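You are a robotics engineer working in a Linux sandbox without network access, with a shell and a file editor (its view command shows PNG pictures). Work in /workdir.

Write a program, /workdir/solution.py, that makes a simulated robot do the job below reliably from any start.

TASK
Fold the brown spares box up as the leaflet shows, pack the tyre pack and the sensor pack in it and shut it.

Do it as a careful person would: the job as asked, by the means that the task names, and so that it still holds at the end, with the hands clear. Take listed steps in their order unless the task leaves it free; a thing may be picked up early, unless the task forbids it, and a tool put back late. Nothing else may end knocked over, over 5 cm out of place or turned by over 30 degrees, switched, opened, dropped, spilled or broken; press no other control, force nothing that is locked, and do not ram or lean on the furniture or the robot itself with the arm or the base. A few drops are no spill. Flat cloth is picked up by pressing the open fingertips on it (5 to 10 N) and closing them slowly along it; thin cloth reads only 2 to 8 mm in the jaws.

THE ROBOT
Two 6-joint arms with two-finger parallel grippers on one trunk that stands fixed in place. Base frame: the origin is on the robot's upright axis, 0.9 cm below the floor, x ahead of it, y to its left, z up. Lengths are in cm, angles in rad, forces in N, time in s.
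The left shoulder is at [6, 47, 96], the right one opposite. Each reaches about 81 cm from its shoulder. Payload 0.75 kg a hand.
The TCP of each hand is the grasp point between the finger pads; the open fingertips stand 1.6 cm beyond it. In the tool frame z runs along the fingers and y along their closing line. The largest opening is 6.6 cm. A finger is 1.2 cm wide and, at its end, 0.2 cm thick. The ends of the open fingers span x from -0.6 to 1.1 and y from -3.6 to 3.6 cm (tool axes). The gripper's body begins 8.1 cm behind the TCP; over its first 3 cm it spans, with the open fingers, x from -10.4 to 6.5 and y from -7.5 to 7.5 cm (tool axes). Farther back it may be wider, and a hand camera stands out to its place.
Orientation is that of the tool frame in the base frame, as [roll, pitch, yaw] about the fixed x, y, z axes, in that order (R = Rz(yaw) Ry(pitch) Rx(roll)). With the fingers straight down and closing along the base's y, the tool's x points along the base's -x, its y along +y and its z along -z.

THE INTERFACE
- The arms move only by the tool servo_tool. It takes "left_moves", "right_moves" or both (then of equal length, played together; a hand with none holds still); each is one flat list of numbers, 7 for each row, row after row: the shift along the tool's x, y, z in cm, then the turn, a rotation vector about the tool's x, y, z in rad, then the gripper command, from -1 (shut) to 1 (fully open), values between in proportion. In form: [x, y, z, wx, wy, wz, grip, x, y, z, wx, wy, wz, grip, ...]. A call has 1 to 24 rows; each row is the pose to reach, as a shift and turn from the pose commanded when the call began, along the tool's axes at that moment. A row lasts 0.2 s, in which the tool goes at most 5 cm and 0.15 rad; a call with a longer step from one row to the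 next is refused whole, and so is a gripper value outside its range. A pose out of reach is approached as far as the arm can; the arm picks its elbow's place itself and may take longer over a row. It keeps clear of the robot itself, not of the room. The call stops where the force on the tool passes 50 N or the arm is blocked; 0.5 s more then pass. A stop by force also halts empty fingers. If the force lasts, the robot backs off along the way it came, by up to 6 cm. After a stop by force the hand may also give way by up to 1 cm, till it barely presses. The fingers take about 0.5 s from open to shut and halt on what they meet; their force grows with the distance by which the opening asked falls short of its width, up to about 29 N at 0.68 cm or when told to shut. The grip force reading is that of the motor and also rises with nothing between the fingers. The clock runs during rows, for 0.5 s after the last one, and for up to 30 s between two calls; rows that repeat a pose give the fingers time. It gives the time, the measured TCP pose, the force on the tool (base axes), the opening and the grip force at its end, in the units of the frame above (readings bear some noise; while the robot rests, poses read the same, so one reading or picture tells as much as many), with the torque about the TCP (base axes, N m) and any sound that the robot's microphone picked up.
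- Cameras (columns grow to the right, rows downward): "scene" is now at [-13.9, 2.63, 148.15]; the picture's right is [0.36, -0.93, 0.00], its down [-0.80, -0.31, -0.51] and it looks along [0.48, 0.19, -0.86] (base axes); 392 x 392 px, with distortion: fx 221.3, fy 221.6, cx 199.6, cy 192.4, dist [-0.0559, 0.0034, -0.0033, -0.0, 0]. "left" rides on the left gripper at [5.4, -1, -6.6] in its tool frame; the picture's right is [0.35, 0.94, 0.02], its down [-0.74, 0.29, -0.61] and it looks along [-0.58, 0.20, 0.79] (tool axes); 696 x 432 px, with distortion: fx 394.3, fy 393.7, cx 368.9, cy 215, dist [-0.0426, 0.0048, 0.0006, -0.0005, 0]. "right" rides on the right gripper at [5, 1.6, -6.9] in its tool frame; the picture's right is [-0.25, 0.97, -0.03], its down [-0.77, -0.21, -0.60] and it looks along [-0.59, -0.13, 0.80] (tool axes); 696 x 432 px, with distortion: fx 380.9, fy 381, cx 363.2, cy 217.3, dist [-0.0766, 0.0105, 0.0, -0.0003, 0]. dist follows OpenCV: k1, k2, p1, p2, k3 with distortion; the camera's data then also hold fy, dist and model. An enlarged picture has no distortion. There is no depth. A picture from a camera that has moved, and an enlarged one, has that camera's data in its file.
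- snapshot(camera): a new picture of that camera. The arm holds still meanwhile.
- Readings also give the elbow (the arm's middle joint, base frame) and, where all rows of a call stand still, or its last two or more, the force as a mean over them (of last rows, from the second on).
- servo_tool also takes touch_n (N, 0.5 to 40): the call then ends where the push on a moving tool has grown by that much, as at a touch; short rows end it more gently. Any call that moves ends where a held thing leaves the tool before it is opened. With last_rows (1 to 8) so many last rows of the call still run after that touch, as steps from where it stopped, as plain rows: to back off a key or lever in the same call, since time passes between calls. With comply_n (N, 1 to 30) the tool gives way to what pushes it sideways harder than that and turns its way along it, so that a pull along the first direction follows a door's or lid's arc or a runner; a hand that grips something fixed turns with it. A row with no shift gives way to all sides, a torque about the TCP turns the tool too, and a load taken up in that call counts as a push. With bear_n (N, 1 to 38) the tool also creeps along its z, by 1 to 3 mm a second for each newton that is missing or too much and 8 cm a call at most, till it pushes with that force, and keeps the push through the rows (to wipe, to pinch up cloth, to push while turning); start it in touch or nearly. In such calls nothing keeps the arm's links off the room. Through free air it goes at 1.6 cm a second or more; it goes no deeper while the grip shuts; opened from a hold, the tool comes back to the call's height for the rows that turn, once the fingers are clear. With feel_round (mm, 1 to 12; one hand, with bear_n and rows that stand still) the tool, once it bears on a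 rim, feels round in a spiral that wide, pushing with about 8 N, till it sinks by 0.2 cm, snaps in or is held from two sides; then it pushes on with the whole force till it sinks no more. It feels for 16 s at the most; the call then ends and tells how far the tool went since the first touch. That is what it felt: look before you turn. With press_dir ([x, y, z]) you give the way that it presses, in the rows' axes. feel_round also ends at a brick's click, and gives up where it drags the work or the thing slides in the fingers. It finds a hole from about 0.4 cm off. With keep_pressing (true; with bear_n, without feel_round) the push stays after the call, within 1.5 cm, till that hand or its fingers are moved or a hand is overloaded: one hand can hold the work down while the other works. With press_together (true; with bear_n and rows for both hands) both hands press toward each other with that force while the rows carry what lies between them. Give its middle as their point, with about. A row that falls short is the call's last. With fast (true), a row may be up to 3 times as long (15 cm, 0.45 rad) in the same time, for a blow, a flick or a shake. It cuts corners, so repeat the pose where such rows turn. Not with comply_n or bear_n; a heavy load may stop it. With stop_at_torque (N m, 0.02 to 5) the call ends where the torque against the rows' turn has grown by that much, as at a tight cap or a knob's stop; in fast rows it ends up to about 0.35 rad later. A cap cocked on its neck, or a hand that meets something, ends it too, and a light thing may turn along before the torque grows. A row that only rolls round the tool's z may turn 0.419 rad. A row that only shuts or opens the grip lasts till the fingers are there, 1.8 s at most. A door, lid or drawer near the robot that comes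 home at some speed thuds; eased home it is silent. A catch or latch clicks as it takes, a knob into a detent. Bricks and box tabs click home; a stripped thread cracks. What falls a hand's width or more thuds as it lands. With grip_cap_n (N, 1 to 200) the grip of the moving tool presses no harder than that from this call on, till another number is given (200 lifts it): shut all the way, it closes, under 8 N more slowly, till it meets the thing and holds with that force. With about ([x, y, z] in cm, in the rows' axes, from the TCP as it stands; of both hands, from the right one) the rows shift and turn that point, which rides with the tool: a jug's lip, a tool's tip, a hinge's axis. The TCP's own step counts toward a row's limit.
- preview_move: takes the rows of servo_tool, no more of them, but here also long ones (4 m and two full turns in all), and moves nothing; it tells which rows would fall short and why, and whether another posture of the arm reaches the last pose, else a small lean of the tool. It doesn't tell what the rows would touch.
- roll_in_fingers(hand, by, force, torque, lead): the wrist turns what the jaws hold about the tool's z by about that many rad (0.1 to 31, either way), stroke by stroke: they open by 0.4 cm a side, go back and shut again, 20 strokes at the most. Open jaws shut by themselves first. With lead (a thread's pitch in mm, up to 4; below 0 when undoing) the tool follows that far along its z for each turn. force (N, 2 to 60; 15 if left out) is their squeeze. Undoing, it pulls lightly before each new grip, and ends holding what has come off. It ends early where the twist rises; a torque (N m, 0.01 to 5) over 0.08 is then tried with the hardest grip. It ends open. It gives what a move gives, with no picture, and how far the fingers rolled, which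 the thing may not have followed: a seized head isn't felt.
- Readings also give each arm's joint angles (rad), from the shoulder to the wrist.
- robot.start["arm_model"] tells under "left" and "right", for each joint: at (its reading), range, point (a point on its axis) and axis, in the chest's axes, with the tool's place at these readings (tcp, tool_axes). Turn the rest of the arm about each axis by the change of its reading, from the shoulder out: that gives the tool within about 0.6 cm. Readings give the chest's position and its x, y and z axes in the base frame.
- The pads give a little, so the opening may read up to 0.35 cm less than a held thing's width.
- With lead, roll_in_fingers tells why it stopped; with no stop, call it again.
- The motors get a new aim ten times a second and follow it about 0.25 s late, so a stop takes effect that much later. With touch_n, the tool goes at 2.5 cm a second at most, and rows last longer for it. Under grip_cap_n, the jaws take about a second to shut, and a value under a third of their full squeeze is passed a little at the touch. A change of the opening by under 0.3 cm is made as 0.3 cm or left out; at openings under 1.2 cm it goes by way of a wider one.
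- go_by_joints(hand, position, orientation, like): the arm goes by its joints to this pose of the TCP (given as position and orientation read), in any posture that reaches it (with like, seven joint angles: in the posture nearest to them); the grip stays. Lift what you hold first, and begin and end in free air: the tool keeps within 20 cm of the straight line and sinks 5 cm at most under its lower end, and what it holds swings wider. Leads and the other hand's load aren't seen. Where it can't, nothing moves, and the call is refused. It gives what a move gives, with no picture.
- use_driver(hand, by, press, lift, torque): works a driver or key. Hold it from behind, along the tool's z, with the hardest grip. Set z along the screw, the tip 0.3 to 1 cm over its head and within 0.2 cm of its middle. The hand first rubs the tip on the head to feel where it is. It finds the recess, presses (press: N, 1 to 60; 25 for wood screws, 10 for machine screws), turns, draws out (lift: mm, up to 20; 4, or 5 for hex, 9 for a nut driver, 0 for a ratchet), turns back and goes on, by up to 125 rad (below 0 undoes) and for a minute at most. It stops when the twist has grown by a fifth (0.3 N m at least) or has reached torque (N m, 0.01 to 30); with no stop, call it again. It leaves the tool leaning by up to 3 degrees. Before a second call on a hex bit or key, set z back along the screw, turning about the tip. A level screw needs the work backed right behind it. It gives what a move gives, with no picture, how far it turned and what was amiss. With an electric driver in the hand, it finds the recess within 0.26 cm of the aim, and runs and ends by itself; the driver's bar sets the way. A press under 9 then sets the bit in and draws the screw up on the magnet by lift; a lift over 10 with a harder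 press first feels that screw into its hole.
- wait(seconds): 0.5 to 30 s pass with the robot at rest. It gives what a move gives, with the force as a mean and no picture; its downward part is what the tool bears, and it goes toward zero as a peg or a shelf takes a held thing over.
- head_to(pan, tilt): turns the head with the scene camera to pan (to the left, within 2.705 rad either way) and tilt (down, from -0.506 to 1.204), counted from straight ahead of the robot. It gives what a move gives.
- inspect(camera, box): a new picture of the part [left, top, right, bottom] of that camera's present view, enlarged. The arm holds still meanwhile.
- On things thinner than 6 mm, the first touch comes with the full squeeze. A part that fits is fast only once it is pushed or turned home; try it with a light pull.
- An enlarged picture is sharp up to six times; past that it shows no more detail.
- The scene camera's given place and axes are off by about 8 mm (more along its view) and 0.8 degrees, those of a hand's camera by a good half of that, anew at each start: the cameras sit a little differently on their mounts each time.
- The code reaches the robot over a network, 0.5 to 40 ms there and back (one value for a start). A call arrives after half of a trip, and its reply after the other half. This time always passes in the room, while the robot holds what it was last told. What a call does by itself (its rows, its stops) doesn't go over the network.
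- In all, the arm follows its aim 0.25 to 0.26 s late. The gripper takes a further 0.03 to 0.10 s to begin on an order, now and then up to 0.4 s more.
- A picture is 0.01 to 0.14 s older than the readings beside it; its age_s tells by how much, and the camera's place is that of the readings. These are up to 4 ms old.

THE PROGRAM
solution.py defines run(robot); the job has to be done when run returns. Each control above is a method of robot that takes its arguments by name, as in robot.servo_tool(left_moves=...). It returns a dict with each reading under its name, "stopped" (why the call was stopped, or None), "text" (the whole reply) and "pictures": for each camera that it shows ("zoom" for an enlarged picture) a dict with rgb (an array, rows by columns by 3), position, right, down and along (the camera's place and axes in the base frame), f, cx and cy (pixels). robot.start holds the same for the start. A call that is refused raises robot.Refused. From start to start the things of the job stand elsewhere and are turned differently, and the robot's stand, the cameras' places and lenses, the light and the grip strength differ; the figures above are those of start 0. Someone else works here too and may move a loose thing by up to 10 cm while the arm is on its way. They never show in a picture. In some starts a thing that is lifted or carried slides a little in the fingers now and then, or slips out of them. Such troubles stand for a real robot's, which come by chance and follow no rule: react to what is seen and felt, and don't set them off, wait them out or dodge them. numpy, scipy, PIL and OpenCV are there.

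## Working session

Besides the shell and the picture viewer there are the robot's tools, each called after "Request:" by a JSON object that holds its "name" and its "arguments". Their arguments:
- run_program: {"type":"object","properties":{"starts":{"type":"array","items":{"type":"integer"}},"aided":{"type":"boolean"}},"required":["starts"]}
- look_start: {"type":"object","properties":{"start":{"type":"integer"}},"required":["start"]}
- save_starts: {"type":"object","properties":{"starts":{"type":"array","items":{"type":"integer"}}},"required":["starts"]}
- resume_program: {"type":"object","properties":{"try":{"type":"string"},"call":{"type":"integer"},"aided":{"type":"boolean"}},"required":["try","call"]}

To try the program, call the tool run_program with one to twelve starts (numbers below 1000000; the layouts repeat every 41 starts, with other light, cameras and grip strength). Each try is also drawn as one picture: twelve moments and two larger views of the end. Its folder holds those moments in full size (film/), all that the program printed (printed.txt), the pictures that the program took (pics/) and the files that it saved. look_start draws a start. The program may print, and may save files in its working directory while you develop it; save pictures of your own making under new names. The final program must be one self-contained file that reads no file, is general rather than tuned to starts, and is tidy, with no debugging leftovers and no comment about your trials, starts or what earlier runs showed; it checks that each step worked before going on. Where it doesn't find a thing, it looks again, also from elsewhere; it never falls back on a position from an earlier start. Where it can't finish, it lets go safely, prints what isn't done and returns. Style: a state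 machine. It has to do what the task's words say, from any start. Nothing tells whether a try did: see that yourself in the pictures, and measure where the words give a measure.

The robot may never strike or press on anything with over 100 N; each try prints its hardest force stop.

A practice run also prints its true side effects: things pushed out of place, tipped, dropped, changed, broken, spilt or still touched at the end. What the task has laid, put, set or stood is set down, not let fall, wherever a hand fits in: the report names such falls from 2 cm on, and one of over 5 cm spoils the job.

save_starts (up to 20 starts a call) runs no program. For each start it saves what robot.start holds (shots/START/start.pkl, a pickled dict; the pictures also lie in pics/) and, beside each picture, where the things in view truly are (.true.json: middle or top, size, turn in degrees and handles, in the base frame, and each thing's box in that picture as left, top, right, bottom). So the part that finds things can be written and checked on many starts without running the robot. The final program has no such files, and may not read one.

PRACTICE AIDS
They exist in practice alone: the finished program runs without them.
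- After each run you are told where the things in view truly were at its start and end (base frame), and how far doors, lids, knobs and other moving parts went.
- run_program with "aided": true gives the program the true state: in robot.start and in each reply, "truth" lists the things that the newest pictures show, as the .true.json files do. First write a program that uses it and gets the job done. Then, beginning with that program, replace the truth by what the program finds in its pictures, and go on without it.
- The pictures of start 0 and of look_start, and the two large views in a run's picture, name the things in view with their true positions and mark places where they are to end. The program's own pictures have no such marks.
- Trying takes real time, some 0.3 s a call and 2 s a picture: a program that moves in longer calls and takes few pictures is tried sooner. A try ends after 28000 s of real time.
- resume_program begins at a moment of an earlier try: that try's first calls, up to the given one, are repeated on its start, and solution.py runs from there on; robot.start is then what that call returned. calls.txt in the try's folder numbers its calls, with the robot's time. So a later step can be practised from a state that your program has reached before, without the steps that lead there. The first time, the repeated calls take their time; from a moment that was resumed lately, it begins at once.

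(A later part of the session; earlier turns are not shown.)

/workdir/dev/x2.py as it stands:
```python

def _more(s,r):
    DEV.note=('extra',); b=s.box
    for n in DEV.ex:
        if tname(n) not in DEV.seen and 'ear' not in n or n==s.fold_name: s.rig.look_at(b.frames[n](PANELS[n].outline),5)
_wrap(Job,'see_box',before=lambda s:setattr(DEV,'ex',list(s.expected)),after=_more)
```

Request:
{"name": "run_program", "arguments": {"starts": [89,123,128,135,104,105,133,131], "aided": true}}

```text
start 89: the program ran to its end; ended at 1451 s after 795 calls; force stops 0; side effects: none; picture: runs/144_start89/film.png
truly, at the start (base frame, cm): brown spares box middle [35.3, 15.5, 74.2], turned 11.0 degrees; tyre pack middle [34.1, -19.6, 74.9], turned 132.0 degrees; brown spares box inside top [35.2, 15.7, 74.4], turned 11.0 degrees; sensor pack middle [41.0, -7.2, 75.0], turned -6.0 degrees; brown spares box right side middle [46.4, 17.6, 74.2], turned to -0.0 degrees (shut 90.0, open 0.0); brown spares box back wall middle [33.1, 26.6, 74.2], turned to -0.0 degrees (shut 90.0, open 0.0); brown spares box right back ear middle [44.3, 28.6, 74.2], turned to 0.0 degrees (shut 90.0, open 0.0); spares box leaflet middle [61.4, 24.3, 87.4], turned -74.0 degrees; brown spares box front wall middle [37.4, 4.4, 74.2], turned to -0.0 degrees (shut 90.0, open 0.0); brown spares box left side middle [24.1, 13.4, 74.2], turned to -0.0 degrees (shut 90.0, open 0.0); brown spares box right front ear middle [48.5, 6.5, 74.2], turned to -0.0 degrees (shut 90.0, open 0.0); brown spares box left back ear middle [22.1, 24.4, 74.2], turned to 0.0 degrees (shut 90.0, open 0.0); brown spares box lid middle [31.1, 37.2, 74.2], turned to 0.0 degrees (shut 90.0, open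 0.0); brown spares box right lid wing middle [41.2, 39.5, 74.2], turned to 0.0 degrees (shut 90.0, open 0.0); brown spares box wall top middle [37.9, 1.4, 74.2], turned to -0.0 degrees (shut 90.0, open 0.0); brown spares box left front ear middle [26.2, 2.3, 74.2], turned to -0.0 degrees (shut 90.0, open 0.0)
truly, at the end (base frame, cm): brown spares box middle [39.5, -8.3, 74.2], turned 12.0 degrees; brown spares box wall top middle [41.2, -16.5, 79.6], turned to 86.1 degrees (shut 90.0, open 0.0); brown spares box front wall middle [41.3, -16.8, 76.9], turned to 89.5 degrees (shut 90.0, open 0.0); brown spares box inner wall middle [41.2, -16.1, 77.0], turned to 93.1 degrees (shut 90.0, open 0.0); spares box leaflet middle [61.4, 24.3, 87.4], turned -74.0 degrees; brown spares box lid flap middle [41.1, -15.7, 77.4], turned to 88.8 degrees (shut 90.0, open 0.0)
truly, parts that move: brown spares box right side turns from 90 (shut) to 0 (open) degrees: -0 at the start, -0 to 140.9 on the way, 89.2 at the end; brown spares box back wall turns from 90 (shut) to 0 (open) degrees: -0 at the start, -2.9 to 90.5 on the way, 88.6 at the end; brown spares box right back ear turns from 90 (shut) to 0 (open) degrees: 0 at the start, -13 to 152.9 on the way, 89.5 at the end; brown spares box front wall turns from 90 (shut) to 0 (open) degrees: -0 at the start, -0 to 91.6 on the way, 89.5 at the end; brown spares box left side turns from 90 (shut) to 0 (open) degrees: -0 at the start, -0 to 144.8 on the way, 89.2 at the end; brown spares box right front ear turns from 90 (shut) to 0 (open) degrees: -0 at the start, -13.1 to 138 on the way, 89.6 at the end; brown spares box left back ear turns from 90 (shut) to 0 (open) degrees: 0 at the start, -24 to 159.4 on the way, 94.7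 at the end; brown spares box lid turns from 90 (shut) to 0 (open) degrees: 0 at the start, 0 to 91 on the way, 91 at the end

start 123: the program ran to its end; ended at 988 s after 633 calls; force stops 6, the hardest at 50 N; side effects: none; picture: runs/144_start123/film.png
truly, at the start (base frame, cm): brown spares box middle [38.1, 27.9, 75.1], turned 22.0 degrees; tyre pack middle [37.5, -6.9, 75.9], turned -103.0 degrees; brown spares box inside top [38.0, 28.0, 75.2], turned 22.0 degrees; sensor pack middle [55.8, 6.5, 75.9], turned 43.0 degrees; brown spares box right back ear middle [44.4, 42.5, 75.1], turned to 0.0 degrees (shut 90.0, open 0.0); brown spares box back wall middle [33.8, 38.4, 75.1], turned to -0.0 degrees (shut 90.0, open 0.0); brown spares box right side middle [48.6, 32.1, 75.1], turned to -0.0 degrees (shut 90.0, open 0.0); brown spares box right lid wing middle [39.2, 52.5, 75.1], turned to 0.0 degrees (shut 90.0, open 0.0); brown spares box lid middle [29.8, 48.4, 75.1], turned to 0.0 degrees (shut 90.0, open 0.0); brown spares box left back ear middle [23.4, 34.1, 75.1], turned to 0.0 degrees (shut 90.0, open 0.0); brown spares box left side middle [27.6, 23.6, 75.1], turned to 0.0 degrees (shut 90.0, open 0.0); brown spares box right front ear middle [52.7, 21.6, 75.1], turned to -0.0 degrees (shut 90.0, open 0.0); brown spares box front wall middle [42.3, 17.4, 75.1], turned to -0.0 degrees (shut 90.0, open 0.0); brown spares box left lid wing middle [20.2, 44.9, 75.1], turned to 0.0 degrees (shut 90.0, open 0.0); brown spares box wall top middle [43.4, 14.6, 75.1], turned to -0.0 degrees (shut 90.0, open 0.0); brown spares box lid flap middle [26.0, 58.0, 75.1], turned to 0.0 degrees (shut 90.0, open 0.0)
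truly, at the end (base frame, cm): brown spares box middle [40.4, 6.2, 75.1], turned -6.0 degrees; tyre pack middle [54.9, -25.2, 75.9], turned -156.0 degrees; brown spares box inside top [40.4, 6.3, 75.2], turned -6.0 degrees; sensor pack middle [59.5, -15.9, 75.9], turned 30.0 degrees; brown spares box lid flap middle [43.4, 36.0, 84.3], turned to 1.2 degrees (shut 90.0, open 0.0); brown spares box left lid wing middle [32.4, 28.1, 79.8], turned to 16.1 degrees (shut 90.0, open 0.0); brown spares box lid middle [42.5, 27.1, 79.1], turned to 29.8 degrees (shut 90.0, open 0.0); brown spares box right lid wing middle [52.6, 26.1, 79.9], turned to 17.9 degrees (shut 90.0, open 0.0); brown spares box back wall middle [41.5, 17.4, 75.1], turned to -0.0 degrees (shut 90.0, open 0.0)
truly, parts that move: brown spares box right back ear turns from 90 (shut) to 0 (open) degrees: 0 at the start, -20.4 to 150.8 on the way, 89.2 at the end; brown spares box back wall turns from 90 (shut) to 0 (open) degrees: -0 at the start, -1.1 to 5.5 on the way, -0 at the end; brown spares box right side turns from 90 (shut) to 0 (open) degrees: -0 at the start, -0 to 143.5 on the way, 73.1 at the end; brown spares box right lid wing turns from 90 (shut) to 0 (open) degrees: 0 at the start, 0 to 38.8 on the way, 17.9 at the end; brown spares box lid turns from 90 (shut) to 0 (open) degrees: 0 at the start, 0 to 70 on the way, 29.8 at the end; brown spares box left back ear turns from 90 (shut) to 0 (open) degrees: 0 at the start, -27.9 to 152.6 on the way, 88.2 at the end; brown spares box left side turns from 90 (shut) to 0 (open) degrees: 0 at the start, 0 to 146.7 on the way, 87.9 at the end; brown spares box right front ear turns from 90 (shut) to 0 (open) degrees: -0 at the start, -20.4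 to 140.1 on the way, 82.2 at the end

start 128: the program ran to its end; ended at 1201 s after 681 calls; force stops 0; side effects: none; picture: runs/144_start128/film.png
truly, at the start (base frame, cm): brown spares box middle [38.3, 27.9, 74.4], turned 14.0 degrees; tyre pack middle [55.2, -0.5, 75.1], turned -55.0 degrees; brown spares box inside top [38.2, 28.1, 74.6], turned 14.0 degrees; sensor pack middle [48.1, -4.3, 75.1], turned 80.0 degrees; brown spares box right side middle [49.2, 30.6, 74.4], turned to -0.0 degrees (shut 90.0, open 0.0); brown spares box back wall middle [35.5, 38.9, 74.4], turned to -0.0 degrees (shut 90.0, open 0.0); brown spares box front wall middle [41.0, 16.9, 74.4], turned to -0.0 degrees (shut 90.0, open 0.0); brown spares box right back ear middle [46.5, 41.6, 74.4], turned to 0.0 degrees (shut 90.0, open 0.0); brown spares box right front ear middle [51.9, 19.7, 74.4], turned to -0.0 degrees (shut 90.0, open 0.0); brown spares box wall top middle [41.7, 14.0, 74.4], turned to -0.0 degrees (shut 90.0, open 0.0); brown spares box left side middle [27.3, 25.2, 74.4], turned to -0.0 degrees (shut 90.0, open 0.0); brown spares box inner wall middle [42.4, 11.2, 74.4], turned to -0.0 degrees (shut 90.0, open 0.0); brown spares box left back ear middle [24.6, 36.1, 74.4], turned to 0.0 degrees (shut 90.0, open 0.0); brown spares box left front ear middle [30.0, 14.3, 74.4], turned to -0.0 degrees (shut 90.0, open 0.0); brown spares box lid middle [32.9, 49.4, 74.4], turned to 0.0 degrees (shut 90.0, open 0.0); brown spares box right lid wing middle [42.8, 52.2, 74.4], turned to 0.0 degrees (shut 90.0, open 0.0)
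truly, at the end (base frame, cm): brown spares box middle [40.8, -7.6, 74.4], turned 2.0 degrees; tyre pack middle [38.2, -7.6, 75.4], turned 91.0 degrees; brown spares box inside top [40.8, -7.4, 74.6], turned 2.0 degrees; brown spares box wall top middle [41.2, -15.9, 79.8], turned to 81.1 degrees (shut 90.0, open 0.0); brown spares box left front ear middle [35.4, -16.2, 77.1], turned to 89.6 degrees (shut 90.0, open 0.0); brown spares box front wall middle [41.2, -16.3, 77.1], turned to 89.5 degrees (shut 90.0, open 0.0); brown spares box inner wall middle [41.2, -15.6, 77.2], turned to 98.1 degrees (shut 90.0, open 0.0); brown spares box lid flap middle [41.2, -15.1, 77.7], turned to 87.9 degrees (shut 90.0, open 0.0); brown spares box right front ear middle [46.9, -15.7, 77.1], turned to 89.6 degrees (shut 90.0, open 0.0)
truly, parts that move: brown spares box right side turns from 90 (shut) to 0 (open) degrees: -0 at the start, -0 to 140.6 on the way, 89.2 at the end; brown spares box back wall turns from 90 (shut) to 0 (open) degrees: -0 at the start, -3.2 to 90.5 on the way, 87.6 at the end; brown spares box front wall turns from 90 (shut) to 0 (open) degrees: -0 at the start, -0.1 to 91.4 on the way, 89.5 at the end; brown spares box right back ear turns from 90 (shut) to 0 (open) degrees: 0 at the start, -12.2 to 151.6 on the way, 89.8 at the end; brown spares box right front ear turns from 90 (shut) to 0 (open) degrees: -0 at the start, -12.3 to 140.8 on the way, 89.6 at the end; brown spares box wall top turns from 90 (shut) to 0 (open) degrees: -0 at the start, -0 to 98.8 on the way, 81.1 at the end; brown spares box left side turns from 90 (shut) to 0 (open) degrees: -0 at the start, -0 to 145.3 on the way, 89.2 at the end; brown spares box inner wall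 turns from 90 (shut) to 0 (open) degrees: -0 at the start, -0 to 110.7 on the way, 98.1 at the end

start 135: the program ran to its end; ended at 1125 s after 631 calls; force stops 0; side effects: none; picture: runs/144_start135/film.png
truly, at the start (base frame, cm): brown spares box middle [49.3, 21.4, 73.3], turned -15.0 degrees; tyre pack middle [47.6, -21.9, 74.0], turned 15.0 degrees; brown spares box inside top [49.3, 21.6, 73.4], turned -15.0 degrees; sensor pack middle [34.5, -0.1, 74.0], turned 176.0 degrees; brown spares box left side middle [38.3, 24.3, 73.3], turned to -0.0 degrees (shut 90.0, open 0.0); brown spares box left back ear middle [41.3, 35.2, 73.3], turned to 0.0 degrees (shut 90.0, open 0.0); brown spares box left front ear middle [35.4, 13.5, 73.3], turned to -0.0 degrees (shut 90.0, open 0.0); brown spares box back wall middle [52.2, 32.4, 73.3], turned to -0.0 degrees (shut 90.0, open 0.0); brown spares box front wall middle [46.3, 10.5, 73.3], turned to -0.0 degrees (shut 90.0, open 0.0); brown spares box wall top middle [45.6, 7.6, 73.3], turned to -0.0 degrees (shut 90.0, open 0.0); brown spares box inner wall middle [44.8, 4.7, 73.3], turned to -0.0 degrees (shut 90.0, open 0.0); brown spares box right side middle [60.2, 18.5, 73.3], turned to -0.0 degrees (shut 90.0, open 0.0); brown spares box right back ear middle [63.1, 29.4, 73.3], turned to 0.0 degrees (shut 90.0, open 0.0); brown spares box right front ear middle [57.3, 7.6, 73.3], turned to -0.0 degrees (shut 90.0, open 0.0); brown spares box left lid wing middle [45.2, 45.8, 73.3], turned to 0.0 degrees (shut 90.0, open 0.0); brown spares box lid middle [55.0, 42.8, 73.3], turned to 0.0 degrees (shut 90.0, open 0.0)
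truly, at the end (base frame, cm): brown spares box middle [40.7, -7.6, 73.3], turned 2.0 degrees; brown spares box inside top [40.7, -7.4, 73.4], turned 2.0 degrees; brown spares box wall top middle [40.9, -15.9, 78.6], turned to 83.4 degrees (shut 90.0, open 0.0); brown spares box left front ear middle [35.2, -16.1, 76.0], turned to 89.6 degrees (shut 90.0, open 0.0); brown spares box front wall middle [41.0, -16.3, 76.0], turned to 89.5 degrees (shut 90.0, open 0.0); brown spares box inner wall middle [40.9, -15.5, 76.1], turned to 95.8 degrees (shut 90.0, open 0.0); brown spares box lid flap middle [40.9, -15.1, 76.1], turned to 86.6 degrees (shut 90.0, open 0.0); brown spares box right front ear middle [46.7, -15.7, 76.0], turned to 89.6 degrees (shut 90.0, open 0.0)
truly, parts that move: brown spares box left side turns from 90 (shut) to 0 (open) degrees: -0 at the start, -0.1 to 143.1 on the way, 89.4 at the end; brown spares box left back ear turns from 90 (shut) to 0 (open) degrees: 0 at the start, -19.4 to 155.6 on the way, 90 at the end; brown spares box left front ear turns from 90 (shut) to 0 (open) degrees: -0 at the start, -19.5 to 147.5 on the way, 89.6 at the end; brown spares box back wall turns from 90 (shut) to 0 (open) degrees: -0 at the start, -3 to 90.5 on the way, 87.7 at the end; brown spares box front wall turns from 90 (shut) to 0 (open) degrees: -0 at the start, -0 to 91.5 on the way, 89.5 at the end; brown spares box wall top turns from 90 (shut) to 0 (open) degrees: -0 at the start, -0 to 102.5 on the way, 83.4 at the end; brown spares box inner wall turns from 90 (shut) to 0 (open) degrees: -0 at the start, -0 to 107.9 on the way, 95.8 at the end; brown spares box right side turns from 90 (shut) to 0 (open) degrees: -0 at the start, -0 to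 143.8 on the way, 89.4 at the end

start 104: the program ran to its end; ended at 1167 s after 666 calls; force stops 0; side effects: none; picture: runs/144_start104/film.png
truly, at the start (base frame, cm): brown spares box middle [41.0, 8.4, 75.0], turned -46.0 degrees; tyre pack middle [40.4, -23.5, 75.8], turned 87.0 degrees; brown spares box inside top [41.1, 8.5, 75.1], turned -46.0 degrees; sensor pack middle [30.8, -16.4, 75.8], turned 48.0 degrees; brown spares box right front ear middle [40.7, -7.6, 75.0], turned to -0.0 degrees (shut 90.0, open 0.0); brown spares box left front ear middle [25.0, 8.7, 75.0], turned to -0.0 degrees (shut 90.0, open 0.0); brown spares box front wall middle [32.8, 0.5, 75.0], turned to -0.0 degrees (shut 90.0, open 0.0); brown spares box wall top middle [30.6, -1.5, 75.0], turned to -0.0 degrees (shut 90.0, open 0.0); brown spares box left side middle [33.1, 16.5, 75.0], turned to -0.0 degrees (shut 90.0, open 0.0); brown spares box inner wall middle [28.5, -3.6, 75.0], turned to -0.0 degrees (shut 90.0, open 0.0); brown spares box right side middle [48.8, 0.2, 75.0], turned to -0.0 degrees (shut 90.0, open 0.0); spares box leaflet middle [71.5, -2.8, 88.1], turned -118.0 degrees; brown spares box left back ear middle [41.3, 24.3, 75.0], turned to 0.0 degrees (shut 90.0, open 0.0); brown spares box back wall middle [49.1, 16.2, 75.0], turned to -0.0 degrees (shut 90.0, open 0.0); brown spares box right back ear middle [56.9, 8.0, 75.0], turned to 0.0 degrees (shut 90.0, open 0.0)
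truly, at the end (base frame, cm): brown spares box middle [39.7, -0.8, 75.0], turned -7.0 degrees; tyre pack middle [36.5, -0.2, 76.1], turned 82.0 degrees; brown spares box inside top [39.7, -0.6, 75.1], turned -7.0 degrees
truly, parts that move: brown spares box right front ear turns from 90 (shut) to 0 (open) degrees: -0 at the start, -16.7 to 140.7 on the way, 89.6 at the end; brown spares box left front ear turns from 90 (shut) to 0 (open) degrees: -0 at the start, -27.1 to 149.1 on the way, 89.6 at the end; brown spares box front wall turns from 90 (shut) to 0 (open) degrees: -0 at the start, -0 to 91.8 on the way, 89.5 at the end; brown spares box wall top turns from 90 (shut) to 0 (open) degrees: -0 at the start, -0.2 to 98.3 on the way, 80.2 at the end; brown spares box left side turns from 90 (shut) to 0 (open) degrees: -0 at the start, -0 to 145.9 on the way, 89.2 at the end; brown spares box inner wall turns from 90 (shut) to 0 (open) degrees: -0 at the start, -0.1 to 112.8 on the way, 99 at the end; brown spares box right side turns from 90 (shut) to 0 (open) degrees: -0 at the start, -0 to 142.2 on the way, 89.2 at the end; brown spares box left back ear turns from 90 (shut) to 0 (open) degrees: 0 at the start, -27.1 to 154.8 on the way, 89.5 at the end

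start 105: the program ran to its end; ended at 1471 s after 802 calls; force stops 0; side effects: none; picture: runs/144_start105/film.png
truly, at the start (base frame, cm): brown spares box middle [43.7, 10.7, 75.1], turned 45.0 degrees; tyre pack middle [37.9, -15.8, 75.9], turned 151.0 degrees; brown spares box inside top [43.5, 10.8, 75.2], turned 45.0 degrees; sensor pack middle [53.5, -17.1, 75.8], turned 113.0 degrees; brown spares box back wall middle [35.7, 18.7, 75.1], turned to -0.0 degrees (shut 90.0, open 0.0); brown spares box left back ear middle [27.7, 10.7, 75.1], turned to 0.0 degrees (shut 90.0, open 0.0); brown spares box left side middle [35.6, 2.7, 75.1], turned to 0.0 degrees (shut 90.0, open 0.0); brown spares box lid middle [28.1, 26.4, 75.1], turned to 0.0 degrees (shut 90.0, open 0.0); brown spares box left lid wing middle [20.6, 19.5, 75.1], turned to 0.0 degrees (shut 90.0, open 0.0); brown spares box right back ear middle [43.8, 26.6, 75.1], turned to 0.0 degrees (shut 90.0, open 0.0); brown spares box right side middle [51.7, 18.6, 75.1], turned to -0.0 degrees (shut 90.0, open 0.0); brown spares box right lid wing middle [35.2, 33.9, 75.1], turned to 0.0 degrees (shut 90.0, open 0.0); brown spares box front wall middle [51.6, 2.6, 75.1], turned to -0.0 degrees (shut 90.0, open 0.0); brown spares box left front ear middle [43.5, -5.3, 75.1], turned to -0.0 degrees (shut 90.0, open 0.0); brown spares box lid flap middle [20.9, 33.8, 75.1], turned to 0.0 degrees (shut 90.0, open 0.0); brown spares box wall top middle [53.7, 0.5, 75.1], turned to -0.0 degrees (shut 90.0, open 0.0)
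truly, at the end (base frame, cm): brown spares box middle [40.5, -9.7, 75.1], turned -1.0 degrees; tyre pack middle [37.7, -9.5, 76.2], turned 89.0 degrees; brown spares box inside top [40.5, -9.5, 75.2], turned -1.0 degrees; sensor pack middle [43.5, -9.4, 76.1], turned 88.0 degrees; brown spares box lid flap middle [41.4, 21.6, 78.2], turned to 57.3 degrees (shut 90.0, open 0.0); brown spares box wall top middle [40.3, -18.1, 80.4], turned to 82.4 degrees (shut 90.0, open 0.0); brown spares box left front ear middle [34.6, -17.9, 77.8], turned to 89.6 degrees (shut 90.0, open 0.0); brown spares box front wall middle [40.3, -18.4, 77.7], turned to 89.5 degrees (shut 90.0, open 0.0); brown spares box inner wall middle [40.3, -17.7, 77.9], turned to 96.8 degrees (shut 90.0, open 0.0); brown spares box left lid wing middle [33.2, 12.8, 77.7], turned to 96.9 degrees (shut 90.0, open 0.0)
truly, parts that move: brown spares box back wall turns from 90 (shut) to 0 (open) degrees: -0 at the start, -3 to 90.5 on the way, 0 at the end; brown spares box left back ear turns from 90 (shut) to 0 (open) degrees: 0 at the start, -24.6 to 158.2 on the way, 94.4 at the end; brown spares box left side turns from 90 (shut) to 0 (open) degrees: 0 at the start, 0 to 145 on the way, 88.9 at the end; brown spares box lid turns from 90 (shut) to 0 (open) degrees: 0 at the start, 0 to 70.6 on the way, 4 at the end; brown spares box left lid wing turns from 90 (shut) to 0 (open) degrees: 0 at the start, 0 to 161.4 on the way, 96.9 at the end; brown spares box right back ear turns from 90 (shut) to 0 (open) degrees: 0 at the start, -14 to 155.1 on the way, 91.7 at the end; brown spares box right side turns from 90 (shut) to 0 (open) degrees: -0 at the start, -0 to 141.4 on the way, 88.9 at the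 end; brown spares box right lid wing turns from 90 (shut) to 0 (open) degrees: 0 at the start, 0 to 157.6 on the way, 93.6 at the end

start 133: the program ran to its end; ended at 1262 s after 712 calls; force stops 0; side effects: none; picture: runs/144_start133/film.png
truly, at the start (base frame, cm): brown spares box middle [27.5, 10.9, 73.6], turned 4.0 degrees; tyre pack middle [39.8, -25.6, 74.3], turned -67.0 degrees; brown spares box inside top [27.5, 11.1, 73.7], turned 4.0 degrees; sensor pack middle [52.7, -5.4, 74.4], turned 99.0 degrees; brown spares box right side middle [38.8, 11.8, 73.6], turned to -0.0 degrees (shut 90.0, open 0.0); brown spares box right front ear middle [39.6, 0.5, 73.6], turned to -0.0 degrees (shut 90.0, open 0.0); brown spares box front wall middle [28.4, -0.4, 73.6], turned to -0.0 degrees (shut 90.0, open 0.0); brown spares box right back ear middle [37.9, 23.0, 73.6], turned to 0.0 degrees (shut 90.0, open 0.0); brown spares box back wall middle [26.7, 22.2, 73.6], turned to -0.0 degrees (shut 90.0, open 0.0); brown spares box wall top middle [28.6, -3.4, 73.6], turned to -0.0 degrees (shut 90.0, open 0.0); brown spares box inner wall middle [28.8, -6.3, 73.6], turned to -0.0 degrees (shut 90.0, open 0.0); spares box leaflet middle [59.6, 25.7, 86.7], turned -85.0 degrees; brown spares box right lid wing middle [36.1, 34.1, 73.6], turned to 0.0 degrees (shut 90.0, open 0.0); brown spares box lid middle [25.9, 33.0, 73.6], turned to 0.0 degrees (shut 90.0, open 0.0); brown spares box lid flap middle [25.1, 43.3, 73.6], turned to 0.0 degrees (shut 90.0, open 0.0)
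truly, at the end (base frame, cm): brown spares box middle [39.3, -9.9, 73.6], turned 14.0 degrees; brown spares box inside top [39.2, -9.7, 73.7], turned 14.0 degrees; sensor pack middle [42.2, -9.6, 74.7], turned 103.0 degrees; brown spares box wall top middle [41.2, -18.0, 78.9], turned to 81.0 degrees (shut 90.0, open 0.0); brown spares box front wall middle [41.3, -18.3, 76.2], turned to 89.5 degrees (shut 90.0, open 0.0); spares box leaflet middle [59.6, 25.7, 86.7], turned -85.0 degrees; brown spares box inner wall middle [41.1, -17.6, 76.4], turned to 98.1 degrees (shut 90.0, open 0.0); brown spares box lid flap middle [41.0, -17.2, 76.7], turned to 87.5 degrees (shut 90.0, open 0.0); brown spares box right front ear middle [46.8, -16.6, 76.2], turned to 89.6 degrees (shut 90.0, open 0.0); brown spares box left side middle [30.8, -11.9, 76.2], turned to 89.3 degrees (shut 90.0, open 0.0)
truly, parts that move: brown spares box right side turns from 90 (shut) to 0 (open) degrees: -0 at the start, -0 to 141.3 on the way, 89.3 at the end; brown spares box right front ear turns from 90 (shut) to 0 (open) degrees: -0 at the start, -13.8 to 136.7 on the way, 89.6 at the end; brown spares box front wall turns from 90 (shut) to 0 (open) degrees: -0 at the start, -0 to 91.9 on the way, 89.5 at the end; brown spares box right back ear turns from 90 (shut) to 0 (open) degrees: 0 at the start, -13.8 to 152.9 on the way, 89.5 at the end; brown spares box back wall turns from 90 (shut) to 0 (open) degrees: -0 at the start, -3.1 to 90.5 on the way, 87.6 at the end; brown spares box wall top turns from 90 (shut) to 0 (open) degrees: -0 at the start, -0.1 to 98.9 on the way, 81 at the end; brown spares box inner wall turns from 90 (shut) to 0 (open) degrees: -0 at the start, -0.1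 to 111.6 on the way, 98.1 at the end; brown spares box right lid wing turns from 90 (shut) to 0 (open) degrees: 0 at the start, 0 to 158.6 on the way, 94.2 at the end

start 131: the program ran to its end; ended at 1212 s after 688 calls; force stops 1, the hardest at 50 N; side effects: none; picture: runs/144_start131/film.png
truly, at the start (base frame, cm): brown spares box middle [35.6, 9.8, 74.6], turned -29.0 degrees; tyre pack middle [33.0, -24.8, 75.4], turned -146.0 degrees; brown spares box inside top [35.7, 10.0, 74.8], turned -29.0 degrees; sensor pack middle [36.4, -14.9, 75.4], turned -180.0 degrees; brown spares box front wall middle [30.1, -0.1, 74.6], turned to -0.0 degrees (shut 90.0, open 0.0); brown spares box left front ear middle [20.2, 5.5, 74.6], turned to -0.0 degrees (shut 90.0, open 0.0); brown spares box left side middle [25.7, 15.4, 74.6], turned to -0.0 degrees (shut 90.0, open 0.0); brown spares box wall top middle [28.6, -2.7, 74.6], turned to -0.0 degrees (shut 90.0, open 0.0); brown spares box inner wall middle [27.2, -5.2, 74.6], turned to -0.0 degrees (shut 90.0, open 0.0); brown spares box right front ear middle [40.0, -5.5, 74.6], turned to -0.0 degrees (shut 90.0, open 0.0); brown spares box right side middle [45.5, 4.3, 74.6], turned to -0.0 degrees (shut 90.0, open 0.0); brown spares box back wall middle [41.1, 19.7, 74.6], turned to -0.0 degrees (shut 90.0, open 0.0); brown spares box left back ear middle [31.2, 25.2, 74.6], turned to 0.0 degrees (shut 90.0, open 0.0); brown spares box right back ear middle [50.9, 14.2, 74.6], turned to 0.0 degrees (shut 90.0, open 0.0); brown spares box lid middle [46.4, 29.2, 74.6], turned to 0.0 degrees (shut 90.0, open 0.0); brown spares box left lid wing middle [37.6, 34.5, 74.6], turned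 to 0.0 degrees (shut 90.0, open 0.0)
truly, at the end (base frame, cm): brown spares box middle [36.9, -9.1, 74.6], turned -7.0 degrees; brown spares box wall top middle [35.9, -17.4, 80.0], turned to 85.9 degrees (shut 90.0, open 0.0); brown spares box front wall middle [35.9, -17.8, 77.3], turned to 89.5 degrees (shut 90.0, open 0.0); brown spares box inner wall middle [36.0, -17.1, 77.4], turned to 93.3 degrees (shut 90.0, open 0.0); brown spares box lid flap middle [36.0, -16.6, 77.6], turned to 87.0 degrees (shut 90.0, open 0.0)
truly, parts that move: brown spares box front wall turns from 90 (shut) to 0 (open) degrees: -0 at the start, -0 to 92.8 on the way, 89.5 at the end; brown spares box left front ear turns from 90 (shut) to 0 (open) degrees: -0 at the start, -27.5 to 148.2 on the way, 89.6 at the end; brown spares box left side turns from 90 (shut) to 0 (open) degrees: -0 at the start, -0 to 146.1 on the way, 89.4 at the end; brown spares box wall top turns from 90 (shut) to 0 (open) degrees: -0 at the start, -0.2 to 99 on the way, 85.9 at the end; brown spares box inner wall turns from 90 (shut) to 0 (open) degrees: -0 at the start, -0.2 to 113.2 on the way, 93.3 at the end; brown spares box right front ear turns from 90 (shut) to 0 (open) degrees: -0 at the start, -12.8 to 145.5 on the way, 89.6 at the end; brown spares box right side turns from 90 (shut) to 0 (open) degrees: -0 at the start, -0 to 140.8 on the way, 89.4 at the end; brown spares box back wall turns from 90 (shut) to 0 (open) degrees: -0 at the start, -3.2 to 90.5 on the way, 87.7 at the end
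```

```bash
cd /workdir; cp -r src /tmp/src_144; dev/o 8 0 >/dev/null; dev/z 144
```

```text
144_start104 ct cs sh ct4- lid sh fsl nsl fs ns nbe fbe nfe ffe fwl sh front roll roll !click,click nw fw sh lid bwl flap bw pt ps shut {#666 The box is folded, packed and shut.} NF {#666 sim 1164 real 1227 cpu 82}
144_start105 cs ct sh ct sh ct6- lid lid lid lid fsl sh nsl fs ns nbe fbe nfe ffe fwl front roll !click,click nw fw lid sh nbe bwl flap bw pt ps sh nw nw nw nw nw nw {#802 Stopped, because "near wing" was tried too often. Not done: near wing, back wall, shut.} {#802 sim 1469 real 1498 cpu 105}
144_start123 ct cs cs sh cs sh ct5- lid fsl nsl fs ns nbe fbe nfe ffe fwl front roll {#462 fold: stopped in row 5 (right hand): the force on the tool passed its limit at 50 N} roll {#489 fold: stopped in row 5 (right hand): the force on the tool passed its limit at 50 N} roll {#520 fold: stopped in row 3 (right hand): the force on the tool passed its limit at 50 N} sh roll {#562 fold: stopped in row 5 (right hand): the force on the tool passed its limit at 50 N} roll {#590 fold: stopped in row 3 (right hand): the force on the tool passed its limit at 50 N} roll {#621 fold: stopped in row 3 (right hand): the force on the tool passed its limit at 50 N} roll {#633 Stopped, because "roll" was tried too often. Not done: roll, lock, near wing, far wing, back wall lift, f} {#633 sim 985 real 1025 cpu 79}
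144_start128 cs ct ct sh cs sh ct6- lid fsl sh nsl fs ns nbe fbe nfe ffe fwl sh front roll !click,click nw fw lid nbe bwl flap bw pt ps shut {#681 The box is folded, packed and shut.} NF {#681 sim 1198 real 1287 cpu 88}
144_start131 ct cs sh ct3- lid fsl sh nsl fs ns nbe fbe nfe ffe fwl sh front roll lock !click,click nw {#481 fold: stopped in row 4 (left hand): the force on the tool passed its limit at 50 N} sh lid nwl nw fw lid bwl flap bw pt ps shut {#688 The box is folded, packed and shut.} NF {#688 sim 1209 real 1279 cpu 90}
144_start133 ct cs sh ct cs sh ct6- {#197 refused left [ 1.35  0.11  2.29 -1.45  0.65 -0.53] [0.92 0.05 2.36 0.32 0.75 0.2 ]} {#199 refused left [ 1.14  0.1   2.33 -0.58  0.7  -0.16] [0.92 0.05 2.36 0.32 0.75 0.2 ]} {#200 refused left [ 1.14  0.1   2.33 -0.58  0.7  -0.16] [ 1.03  0.08  2.34 -0.13  0.73  0.02]} {#200 one view is left out: go_by_joints was refused: it found no way there; nothing moved} lid fsl sh nsl !#320MSG"lefthandoutofreach,approachedasf fs sh ns nbe fbe nfe ffe fwl front roll !click,click sh nw sh fw nbe lid bwl flap bw pt ps shut {#712 The box is folded, packed and shut.} NF {#712 sim 1260 real 1310 cpu 88}
144_start135 ct cs sh sh ct5- lid fsl nsl fs ns nbe fbe nfe {#358 refused right [ 0.47  0.2   2.26 -1.99 -0.54  1.1 ] [-0.13 -0.34  2.13  0.05  1.34 -0.13]} ffe fwl front roll !click,click sh nbe nw fw lid bwl flap bw pt ps shut {#631 The box is folded, packed and shut.} NF {#631 sim 1122 real 1202 cpu 79}
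144_start89 {#56 one view is left out: the blank is not clear in the picture} ct cs sh sh ct6- lid fsl sh nsl fs ns nbe fbe nfe ffe fwl front roll roll lock !click,click nbe nwl nw sh fw lid fwl fw nbe lid bwl flap bw pt ps shut {#795 The box is folded, packed and shut.} NF {#795 sim 1448 real 1526 cpu 98}
```

```bash
cd /workdir; cut -c1-170 runs/144_start105/out.txt | sed -n '5,16p;24,60p'; echo; cut -c1-170 runs/144_start123/out.txt | sed -n '4,60p'
```

```text
#116 > shift 40 -16 18
#133 at 40.6 -4.0 32 > clear t[ 64. -27.]
#146 > shift 42 -16 18
#163 at 42.1 -16.6 20 > calibrate t[ 64. -30.]
#240 cal [ 0.06  0.5  -0.05  0.96]
#240 leaflet [61. 19.] 26
#243 > lid
#263 > lid
#283 > lid
#303 > lid
#323 LID=30 at 42.3 -17.2 19 > far side lift
#344 fS=34(31) fW=22(17) at 42.8 -16.8 20 > shift 42 -10 0
#471 fF=82 > front wall lift
#490 FW=17(21) > front
#509 FW=25 WT=57 > roll
#535   MSG ['heard: click, click']
#542 nS=87 fS=89 fF=82(90) FW=89 WT=80 IW=98 > near wing
#558 nW=95 LID=9 > far wing
#574 nB=88 fW=93 LID=4 at 43.2 -9.3 2 > lid
#594 LID=32 > shift 40 -2 12
#606 at 40.1 -2.0 13 > near back ear
#626 nB=92 nW=94(88) LID=26(21) at 39.9 -1.4 14 ERR[0.1  0.08 2.05] > back wall lift
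#643 BW=30 LID=30 at 39.9 -1.6 12 > flap
#664 nW=89 FL=66(57) BW=17 LID=28 at 39.7 -1.2 11 > back wall
#681 BW=46 LID=32 at 39.7 -0.9 11 > pack t[ 64. -31.]
#694 nF=95(90) > pack s[ 58. -37.]
#707 FL=62(57) > shift 40 -10 0
#722 nB=97 at 40.2 -9.7 -0 > near wing
#738 nW=36(96) fW=115(94) BW=11(0) LID=-1(4) at 40.4 -9.2 -0 > near wing
#754 nW=51(97) fW=104(94) LID=-9(4) > near wing
#770 > near wing
#786 > near wing
#802 > near wing
#802 Stopped, because "near wing" was tried too often. Not done: near wing, back wall, shut.
#802 sim 1469 real 1498 cpu 105

#100 > clear s[56.  7.]
#111 > clear s[40. -5.]
#126 > shift 39 -2 0
#143 at 39.1 13.0 6 > clear s[ 33. -27.]
#158 > shift 40 -6 -6
#175 at 39.9 -6.8 -6 ERR[-0.04  0.43  0.1 ] > calibrate t[ 55. -25.]
#250 cal [ 0.27  0.21 -0.07  0.47]
#250 leaflet [67. 20.] 10
#253 > lid
#273 LID=32 at 39.8 -7.3 -7 > far side lift
#293 fS=37(32) fW=24(19) LID=27 at 40.0 -7.0 -6 > near side lift
#311 nS=24(30) nW=12(17) at 39.4 -7.0 -8 > far side
#327 fS=88 fB=-6 fF=-5 > near side
#343 nS=86 nB=-15 nF=-12 > near back ear
#359 nS=81 nB=92 > far back ear
#375 fS=79 fB=90 > near front ear
#391 nF=88 > far front ear
#407 fS=70 fF=83 at 39.3 -7.0 -9 > front wall lift
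#425 FW=16(21) LID=23 at 39.6 -6.8 -8 > front
#444 WT=61(54) > roll
#462 fold: stopped in row 5 (right hand): the force on the tool passed its limit at 50 N
#471 nS=84 fS=72 FW=48 WT=67(55) IW=0(10) at 40.4 -2.7 -9 > roll
#489 fold: stopped in row 5 (right hand): the force on the tool passed its limit at 50 N
#501 at 41.3 1.3 -10 > roll
#520 fold: stopped in row 3 (right hand): the force on the tool passed its limit at 50 N
#532 WT=71(55) LID=25 at 42.3 5.4 -10 > shift 39 -6 -6
#544 LID=29 at 38.7 -6.0 -7 > roll
#562 fold: stopped in row 5 (right hand): the force on the tool passed its limit at 50 N
#571 fW=20 at 39.3 -2.1 -6 > roll
#590 fold: stopped in row 3 (right hand): the force on the tool passed its limit at 50 N
#602 IW=-6(10) at 39.9 1.9 -6 > roll
#621 fold: stopped in row 3 (right hand): the force on the tool passed its limit at 50 N
#633 at 40.6 6.3 -5 > roll
#633 Stopped, because "roll" was tried too often. Not done: roll, lock, near wing, far wing, back wall lift, flap, back wall, shut, tyre pack, sensor pack.
#633 sim 985 real 1025 cpu 79
```

```bash
cd /workdir; dev/rs 144_start123 444 "DEV.film=('roll',); DEV.only='right'; DEV.halt=True; DEV.view=[[-12,-17,0],[12,2,9]]; DEV.until=lambda s: s.tries['roll']>0" x2.py
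```

```text
/workdir/runs/144_start123
```

Request:
{"name": "resume_program", "arguments": {"try": "144_start123", "call": 444, "aided": true}}

```text
start 123: the program ran to its end; ended at 786 s after 66 calls; force stops 0; side effects: none; picture: runs/145_start123/film.png
truly, at the start (base frame, cm): brown spares box middle [38.1, 27.9, 75.1], turned 22.0 degrees; tyre pack middle [37.5, -6.9, 75.9], turned -103.0 degrees; brown spares box inside top [38.0, 28.0, 75.2], turned 22.0 degrees; sensor pack middle [55.8, 6.5, 75.9], turned 43.0 degrees; brown spares box right back ear middle [44.4, 42.5, 75.1], turned to 0.0 degrees (shut 90.0, open 0.0); brown spares box back wall middle [33.8, 38.4, 75.1], turned to -0.0 degrees (shut 90.0, open 0.0); brown spares box right side middle [48.6, 32.1, 75.1], turned to -0.0 degrees (shut 90.0, open 0.0); brown spares box right lid wing middle [39.2, 52.5, 75.1], turned to 0.0 degrees (shut 90.0, open 0.0); brown spares box lid middle [29.8, 48.4, 75.1], turned to 0.0 degrees (shut 90.0, open 0.0); brown spares box left back ear middle [23.4, 34.1, 75.1], turned to 0.0 degrees (shut 90.0, open 0.0); brown spares box left side middle [27.6, 23.6, 75.1], turned to 0.0 degrees (shut 90.0, open 0.0); brown spares box right front ear middle [52.7, 21.6, 75.1], turned to -0.0 degrees (shut 90.0, open 0.0); brown spares box front wall middle [42.3, 17.4, 75.1], turned to -0.0 degrees (shut 90.0, open 0.0); brown spares box left lid wing middle [20.2, 44.9, 75.1], turned to 0.0 degrees (shut 90.0, open 0.0); brown spares box wall top middle [43.4, 14.6, 75.1], turned to -0.0 degrees (shut 90.0, open 0.0); brown spares box lid flap middle [26.0, 58.0, 75.1], turned to 0.0 degrees (shut 90.0, open 0.0)
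truly, at the end (base frame, cm): brown spares box middle [39.3, -7.0, 75.1], turned -8.0 degrees; tyre pack middle [55.0, -25.2, 75.9], turned -156.0 degrees; brown spares box inside top [39.3, -6.8, 75.2], turned -8.0 degrees; sensor pack middle [59.8, -15.9, 75.9], turned 29.0 degrees; brown spares box lid flap middle [43.5, 23.5, 82.9], turned to 1.2 degrees (shut 90.0, open 0.0); brown spares box left lid wing middle [32.1, 15.7, 79.2], turned to 16.4 degrees (shut 90.0, open 0.0); brown spares box wall top middle [38.2, -15.2, 80.4], turned to 79.6 degrees (shut 90.0, open 0.0); brown spares box front wall middle [38.1, -15.6, 77.7], turned to 89.6 degrees (shut 90.0, open 0.0); brown spares box inner wall middle [38.2, -14.8, 77.9], turned to 99.5 degrees (shut 90.0, open 0.0); brown spares box right front ear middle [43.9, -16.0, 77.8], turned to 89.6 degrees (shut 90.0, open 0.0); brown spares box lid middle [42.2, 14.2, 78.5], turned to 24.8 degrees (shut 90.0, open 0.0)
truly, parts that move: brown spares box right back ear turns from 90 (shut) to 0 (open) degrees: 0 at the start, -20 to 148.1 on the way, 88 at the end; brown spares box back wall turns from 90 (shut) to 0 (open) degrees: -0 at the start, -1.2 to 5.6 on the way, -0 at the end; brown spares box right side turns from 90 (shut) to 0 (open) degrees: -0 at the start, -0 to 143.4 on the way, 88.8 at the end; brown spares box right lid wing turns from 90 (shut) to 0 (open) degrees: 0 at the start, 0 to 38.8 on the way, 17.6 at the end; brown spares box lid turns from 90 (shut) to 0 (open) degrees: 0 at the start, 0 to 70 on the way, 24.8 at the end; brown spares box left back ear turns from 90 (shut) to 0 (open) degrees: 0 at the start, -27.9 to 154 on the way, 89.7 at the end; brown spares box left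 side turns from 90 (shut) to 0 (open) degrees: 0 at the start, 0 to 146.6 on the way, 88.8 at the end; brown spares box right front ear turns from 90 (shut) to 0 (open) degrees: -0 at the start, -20.1 to 140.4 on the way, 89.6 at the end
```

```bash
cd /workdir; dev/o 1 30; dev/f 145 4 300 "2:14"
```

```text
== 145_start123
#448 nS=78 fS=78(67) nB=94 fB=90 nF=87 fF=81 FW=18(25) WT=62(54) nW=12(16) fW=22(18) LID=24 at 39.7 -6.9 -8 > roll
#455     nS=80 nB=90 fB=88 FW=25 WT=54 nW=16 fW=18 moved[-0.1 -0.1  0.5] r d[-0.   0.  -0.1] F[-5 -5  5] w0.0
#457     r d[-0.1  0.2  0.1] F[-4 -5  4] w0.0
#459     fF=85 FW=72 r d[0.2 0.  0.3] F[-4 -8  6] w0.0
#461     nF=92 fF=94 FW=86 WT=52 r d[-0.1  0.6  0.5] F[ 0 -4 -8] w5.0
#463     fS=80 nF=100 fF=102 FW=92 IW=3 r d[-0.1  0.4  0.4] F[-2 -5 -6] w5.0
#465     nS=82 WT=55 IW=5 r d[-0.1  0.2  0.2] F[-1 -6 -4] w5.3
#467     fS=82 IW=30 r d[-0.2  0.4  0.7] F[-3 -7  4] w4.3
#469     nS=84 nF=89 fF=89 FW=85 IW=12 r d[-0.1  0.2 -0.1] F[ 2 -1  2] w5.7
#471     nF=91 fF=92 FW=87 WT=58 r d[-0.1  0.3  0.1] F[-1 -3 -6] w5.4
#473     nF=93 fF=94 WT=63 IW=20 r d[-0.2  0.3  0.2] F[-1 -3 -5] w4.9
#475     fS=85 nF=98 fF=99 FW=91 WT=65 IW=26 r d[-0.2  0.4  0.4] F[-2 -3 -1] w4.5
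#477     nS=86 fS=87 IW=39 r d[-0.1  0.3  0.5] F[ -8 -10  10] w4.2
#479     nS=90 fS=90 nF=93 fF=93 WT=92 r d[-0.   0.2  0.2] F[-6 -9  6] w3.9
#481     nF=91 fF=90 WT=98 IW=51 r d[-0.1  0.4  0.1] F[-5 -8  4] w3.4
#483     WT=90 IW=72 r d[-0.1  0.3  0.3] F[1 1 2] w2.2
#485     FW=88 WT=87 r d[0.  0.4 0.6] F[ 4 10  0] w2.5
#487     WT=85 IW=80 r d[0.  0.5 0.6] F[ 6 10 -1] w1.9
#489     FW=90 WT=75 IW=94 r d[0.  0.4 0.7] F[ 5 10  0] w1.6
#491     WT=73 IW=107 r d[0.1 0.1 0.7] F[-2 -1 -3] w0.8
#493     WT=76 IW=103 r d[0.1 0.2 0.7] F[-7 -7  1] w1.3
#495     r d[0.3 0.4 0.9] F[-1  0 -5] w1.6
#497     WT=79 IW=102 r d[0.3 0.1 0.6] F[-2 -3 -5] w0.8
#499     r d[0.2 0.1 0.4] F[0 2 5] w1.2
#501     r d[0.5 0.2 0.9] F[ 0  0 -5] w1.9
#502   MSG ['heard: click, click']
#503     r d[0.5 0.2 1.6] F[-4 -6 13] w0.8
#510 nS=86 fS=90 fF=81(90) FW=87 WT=80 IW=99 > near wing
#510 sim 784 real 85 cpu 11
12
```

View /tmp/a.png

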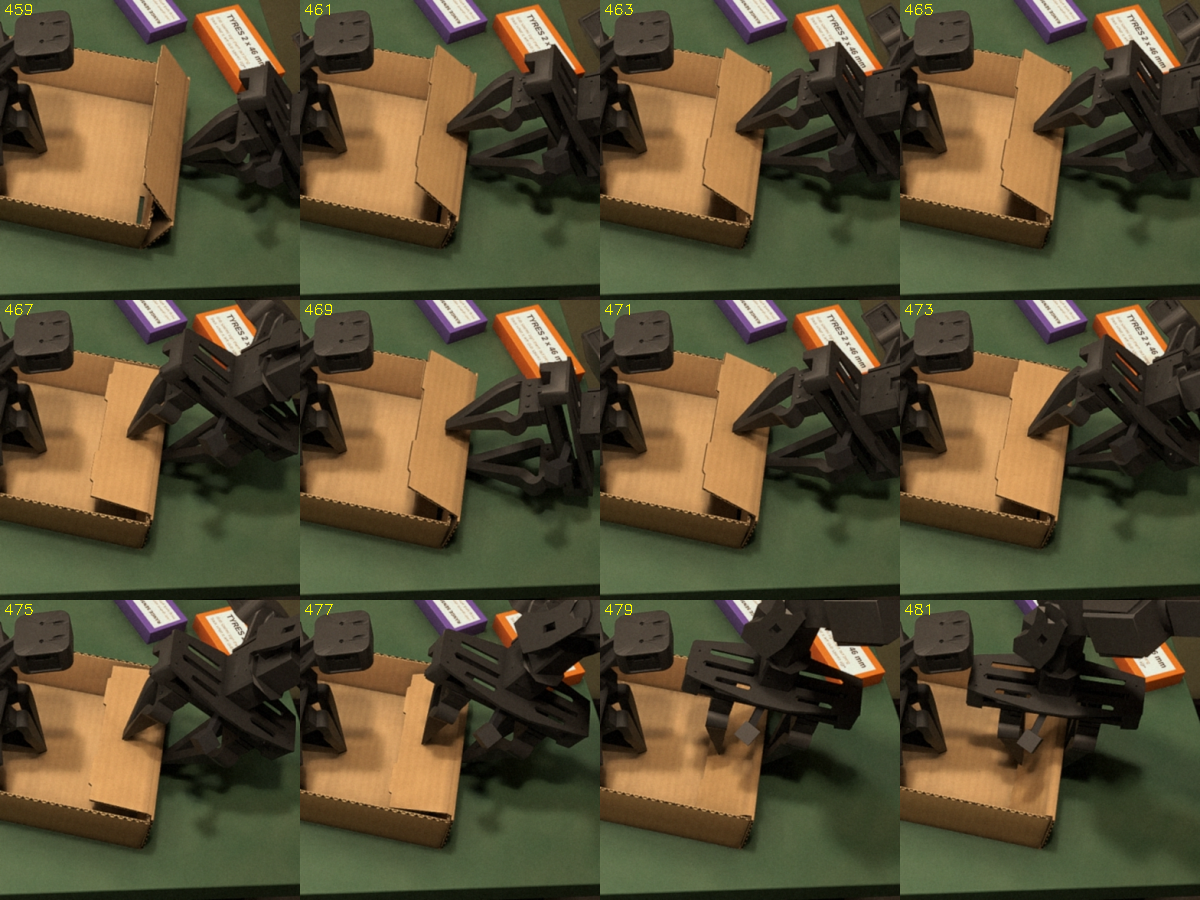

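```bash
cd /workdir; sed -n 445,464p runs/144_start123/calls.txt | tr '\n' ';'; dev/rs 144_start123 471 "DEV.film=('roll',); DEV.halt=True; DEV.view=[[-12,-17,0],[12,6,9]]; DEV.until=lambda s: s.tries['roll']>0" x2.py
```

```text
445 726.2 s go_by_joints;446 727.7 s servo_tool;447 729.9 s servo_tool;448 731.9 s go_by_joints;449 731.9 s inspect;450 734.1 s servo_tool;451 735.4 s servo_tool;452 737.3 s servo_tool;453 739.0 s servo_tool;454 740.1 s servo_tool;455 741.0 s servo_tool;456 742.6 s servo_tool;457 745.0 s servo_tool;458 746.3 s servo_tool;459 747.4 s servo_tool;460 748.5 s servo_tool;461 749.6 s servo_tool;462 751.0 s servo_tool;463 754.3 s servo_tool;464 757.6 s servo_tool;/workdir/runs/144_start123
```

Request:
{"name": "resume_program", "arguments": {"try": "144_start123", "call": 471, "aided": true}}

```text
start 123: the program ran to its end; ended at 767 s after 5 calls; force stops 0; side effects: spares box front is still touched; spares box inner is still touched; spares box left dust is still touched; picture: runs/146_start123/film.png
truly, at the start (base frame, cm): brown spares box middle [38.1, 27.9, 75.1], turned 22.0 degrees; tyre pack middle [37.5, -6.9, 75.9], turned -103.0 degrees; brown spares box inside top [38.0, 28.0, 75.2], turned 22.0 degrees; sensor pack middle [55.8, 6.5, 75.9], turned 43.0 degrees; brown spares box right back ear middle [44.4, 42.5, 75.1], turned to 0.0 degrees (shut 90.0, open 0.0); brown spares box back wall middle [33.8, 38.4, 75.1], turned to -0.0 degrees (shut 90.0, open 0.0); brown spares box right side middle [48.6, 32.1, 75.1], turned to -0.0 degrees (shut 90.0, open 0.0); brown spares box right lid wing middle [39.2, 52.5, 75.1], turned to 0.0 degrees (shut 90.0, open 0.0); brown spares box lid middle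 [29.8, 48.4, 75.1], turned to 0.0 degrees (shut 90.0, open 0.0); brown spares box left back ear middle [23.4, 34.1, 75.1], turned to 0.0 degrees (shut 90.0, open 0.0); brown spares box left side middle [27.6, 23.6, 75.1], turned to 0.0 degrees (shut 90.0, open 0.0); brown spares box right front ear middle [52.7, 21.6, 75.1], turned to -0.0 degrees (shut 90.0, open 0.0); brown spares box front wall middle [42.3, 17.4, 75.1], turned to -0.0 degrees (shut 90.0, open 0.0); brown spares box left lid wing middle [20.2, 44.9, 75.1], turned to 0.0 degrees (shut 90.0, open 0.0); brown spares box wall top middle [43.4, 14.6, 75.1], turned to -0.0 degrees (shut 90.0, open 0.0); brown spares box lid flap middle [26.0, 58.0, 75.1], turned to 0.0 degrees (shut 90.0, open 0.0)
truly, at the end (base frame, cm): brown spares box middle [30.2, -47.3, 88.1], turned 1.0 degrees; tyre pack middle [55.0, -25.2, 75.9], turned -156.0 degrees; brown spares box inside top [30.2, -47.1, 88.1], turned 1.0 degrees; sensor pack middle [59.8, -15.9, 75.9], turned 29.0 degrees; brown spares box wall top middle [30.2, -51.3, 100.0], turned to 66.9 degrees (shut 90.0, open 0.0); brown spares box inner wall middle [30.2, -48.8, 98.5], turned to 43.8 degrees (shut 90.0, open 0.0); brown spares box front wall middle [30.2, -52.3, 97.3], turned to 54.0 degrees (shut 90.0, open 0.0); brown spares box right side middle [39.0, -45.2, 89.9], turned to 85.6 degrees (shut 90.0, open 0.0); brown spares box left side middle [21.4, -45.4, 89.8], turned to 87.7 degrees (shut 90.0, open 0.0); brown spares box right back ear middle [36.0, -39.6, 83.6], turned to 87.2 degrees (shut 90.0, open 0.0); brown spares box left back ear middle [24.2, -39.4, 83.0], turned to 74.4 degrees (shut 90.0, open 0.0); brown spares box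 back wall middle [30.1, -40.0, 79.5], turned to 1.6 degrees (shut 90.0, open 0.0); brown spares box lid middle [30.0, -30.1, 76.6], turned to 41.0 degrees (shut 90.0, open 0.0); brown spares box right lid wing middle [40.1, -29.5, 77.2], turned to 17.6 degrees (shut 90.0, open 0.0); brown spares box left lid wing middle [19.8, -29.8, 77.1], turned to 16.4 degrees (shut 90.0, open 0.0); brown spares box lid flap middle [29.8, -19.8, 75.3], turned to 1.3 degrees (shut 90.0, open 0.0)
truly, parts that move: brown spares box right back ear turns from 90 (shut) to 0 (open) degrees: 0 at the start, 0 to 87.2 on the way, 87.2 at the end; brown spares box back wall turns from 90 (shut) to 0 (open) degrees: -0 at the start, -0 to 1.6 on the way, 1.6 at the end; brown spares box right side turns from 90 (shut) to 0 (open) degrees: -0 at the start, -0 to 88.1 on the way, 85.6 at the end; brown spares box right lid wing turns from 90 (shut) to 0 (open) degrees: 0 at the start, 0 to 17.6 on the way, 17.6 at the end; brown spares box lid turns from 90 (shut) to 0 (open) degrees: 0 at the start, 0 to 41 on the way, 41 at the end; brown spares box left back ear turns from 90 (shut) to 0 (open) degrees: 0 at the start, 0 to 74.4 on the way, 74.4 at the end; brown spares box left side turns from 90 (shut) to 0 (open) degrees: 0 at the start, 0 to 88.1 on the way, 87.7 at the end; brown spares box right front ear turns from 90 (shut) to 0 (open) degrees: -0 at the start, -0 to 103.6 on the way, 84.3 at the end
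```

```bash
cd /workdir; dev/o 1 24; dev/f 146 4 300 "1:13"
```

```text
== 146_start123
#475 look: the box does not look as expected
#476     nS=88 fS=86 nB=74 fB=87 fF=84 FW=54 IW=44 nW=16 fW=18 BW=2 LID=41 moved[ -2.2 -45.5  10.9]
#476 sim 760 real 16 cpu 8Traceback (most recent call last):
  File "/workdir/dev/f", line 11, in <module>
    sheet(ims,int(a[1] or 5),'/tmp/a.png'); print(len(ims))
    ~~~~~^^^^^^^^^^^^^^^^^^^^^^^^^^^^^^^^^
  File "/workdir/dev/u.py", line 23, in sheet
    w=max(i.width for i in ims);h=max(i.height for i in ims)
ValueError: max() iterable argument is empty
```

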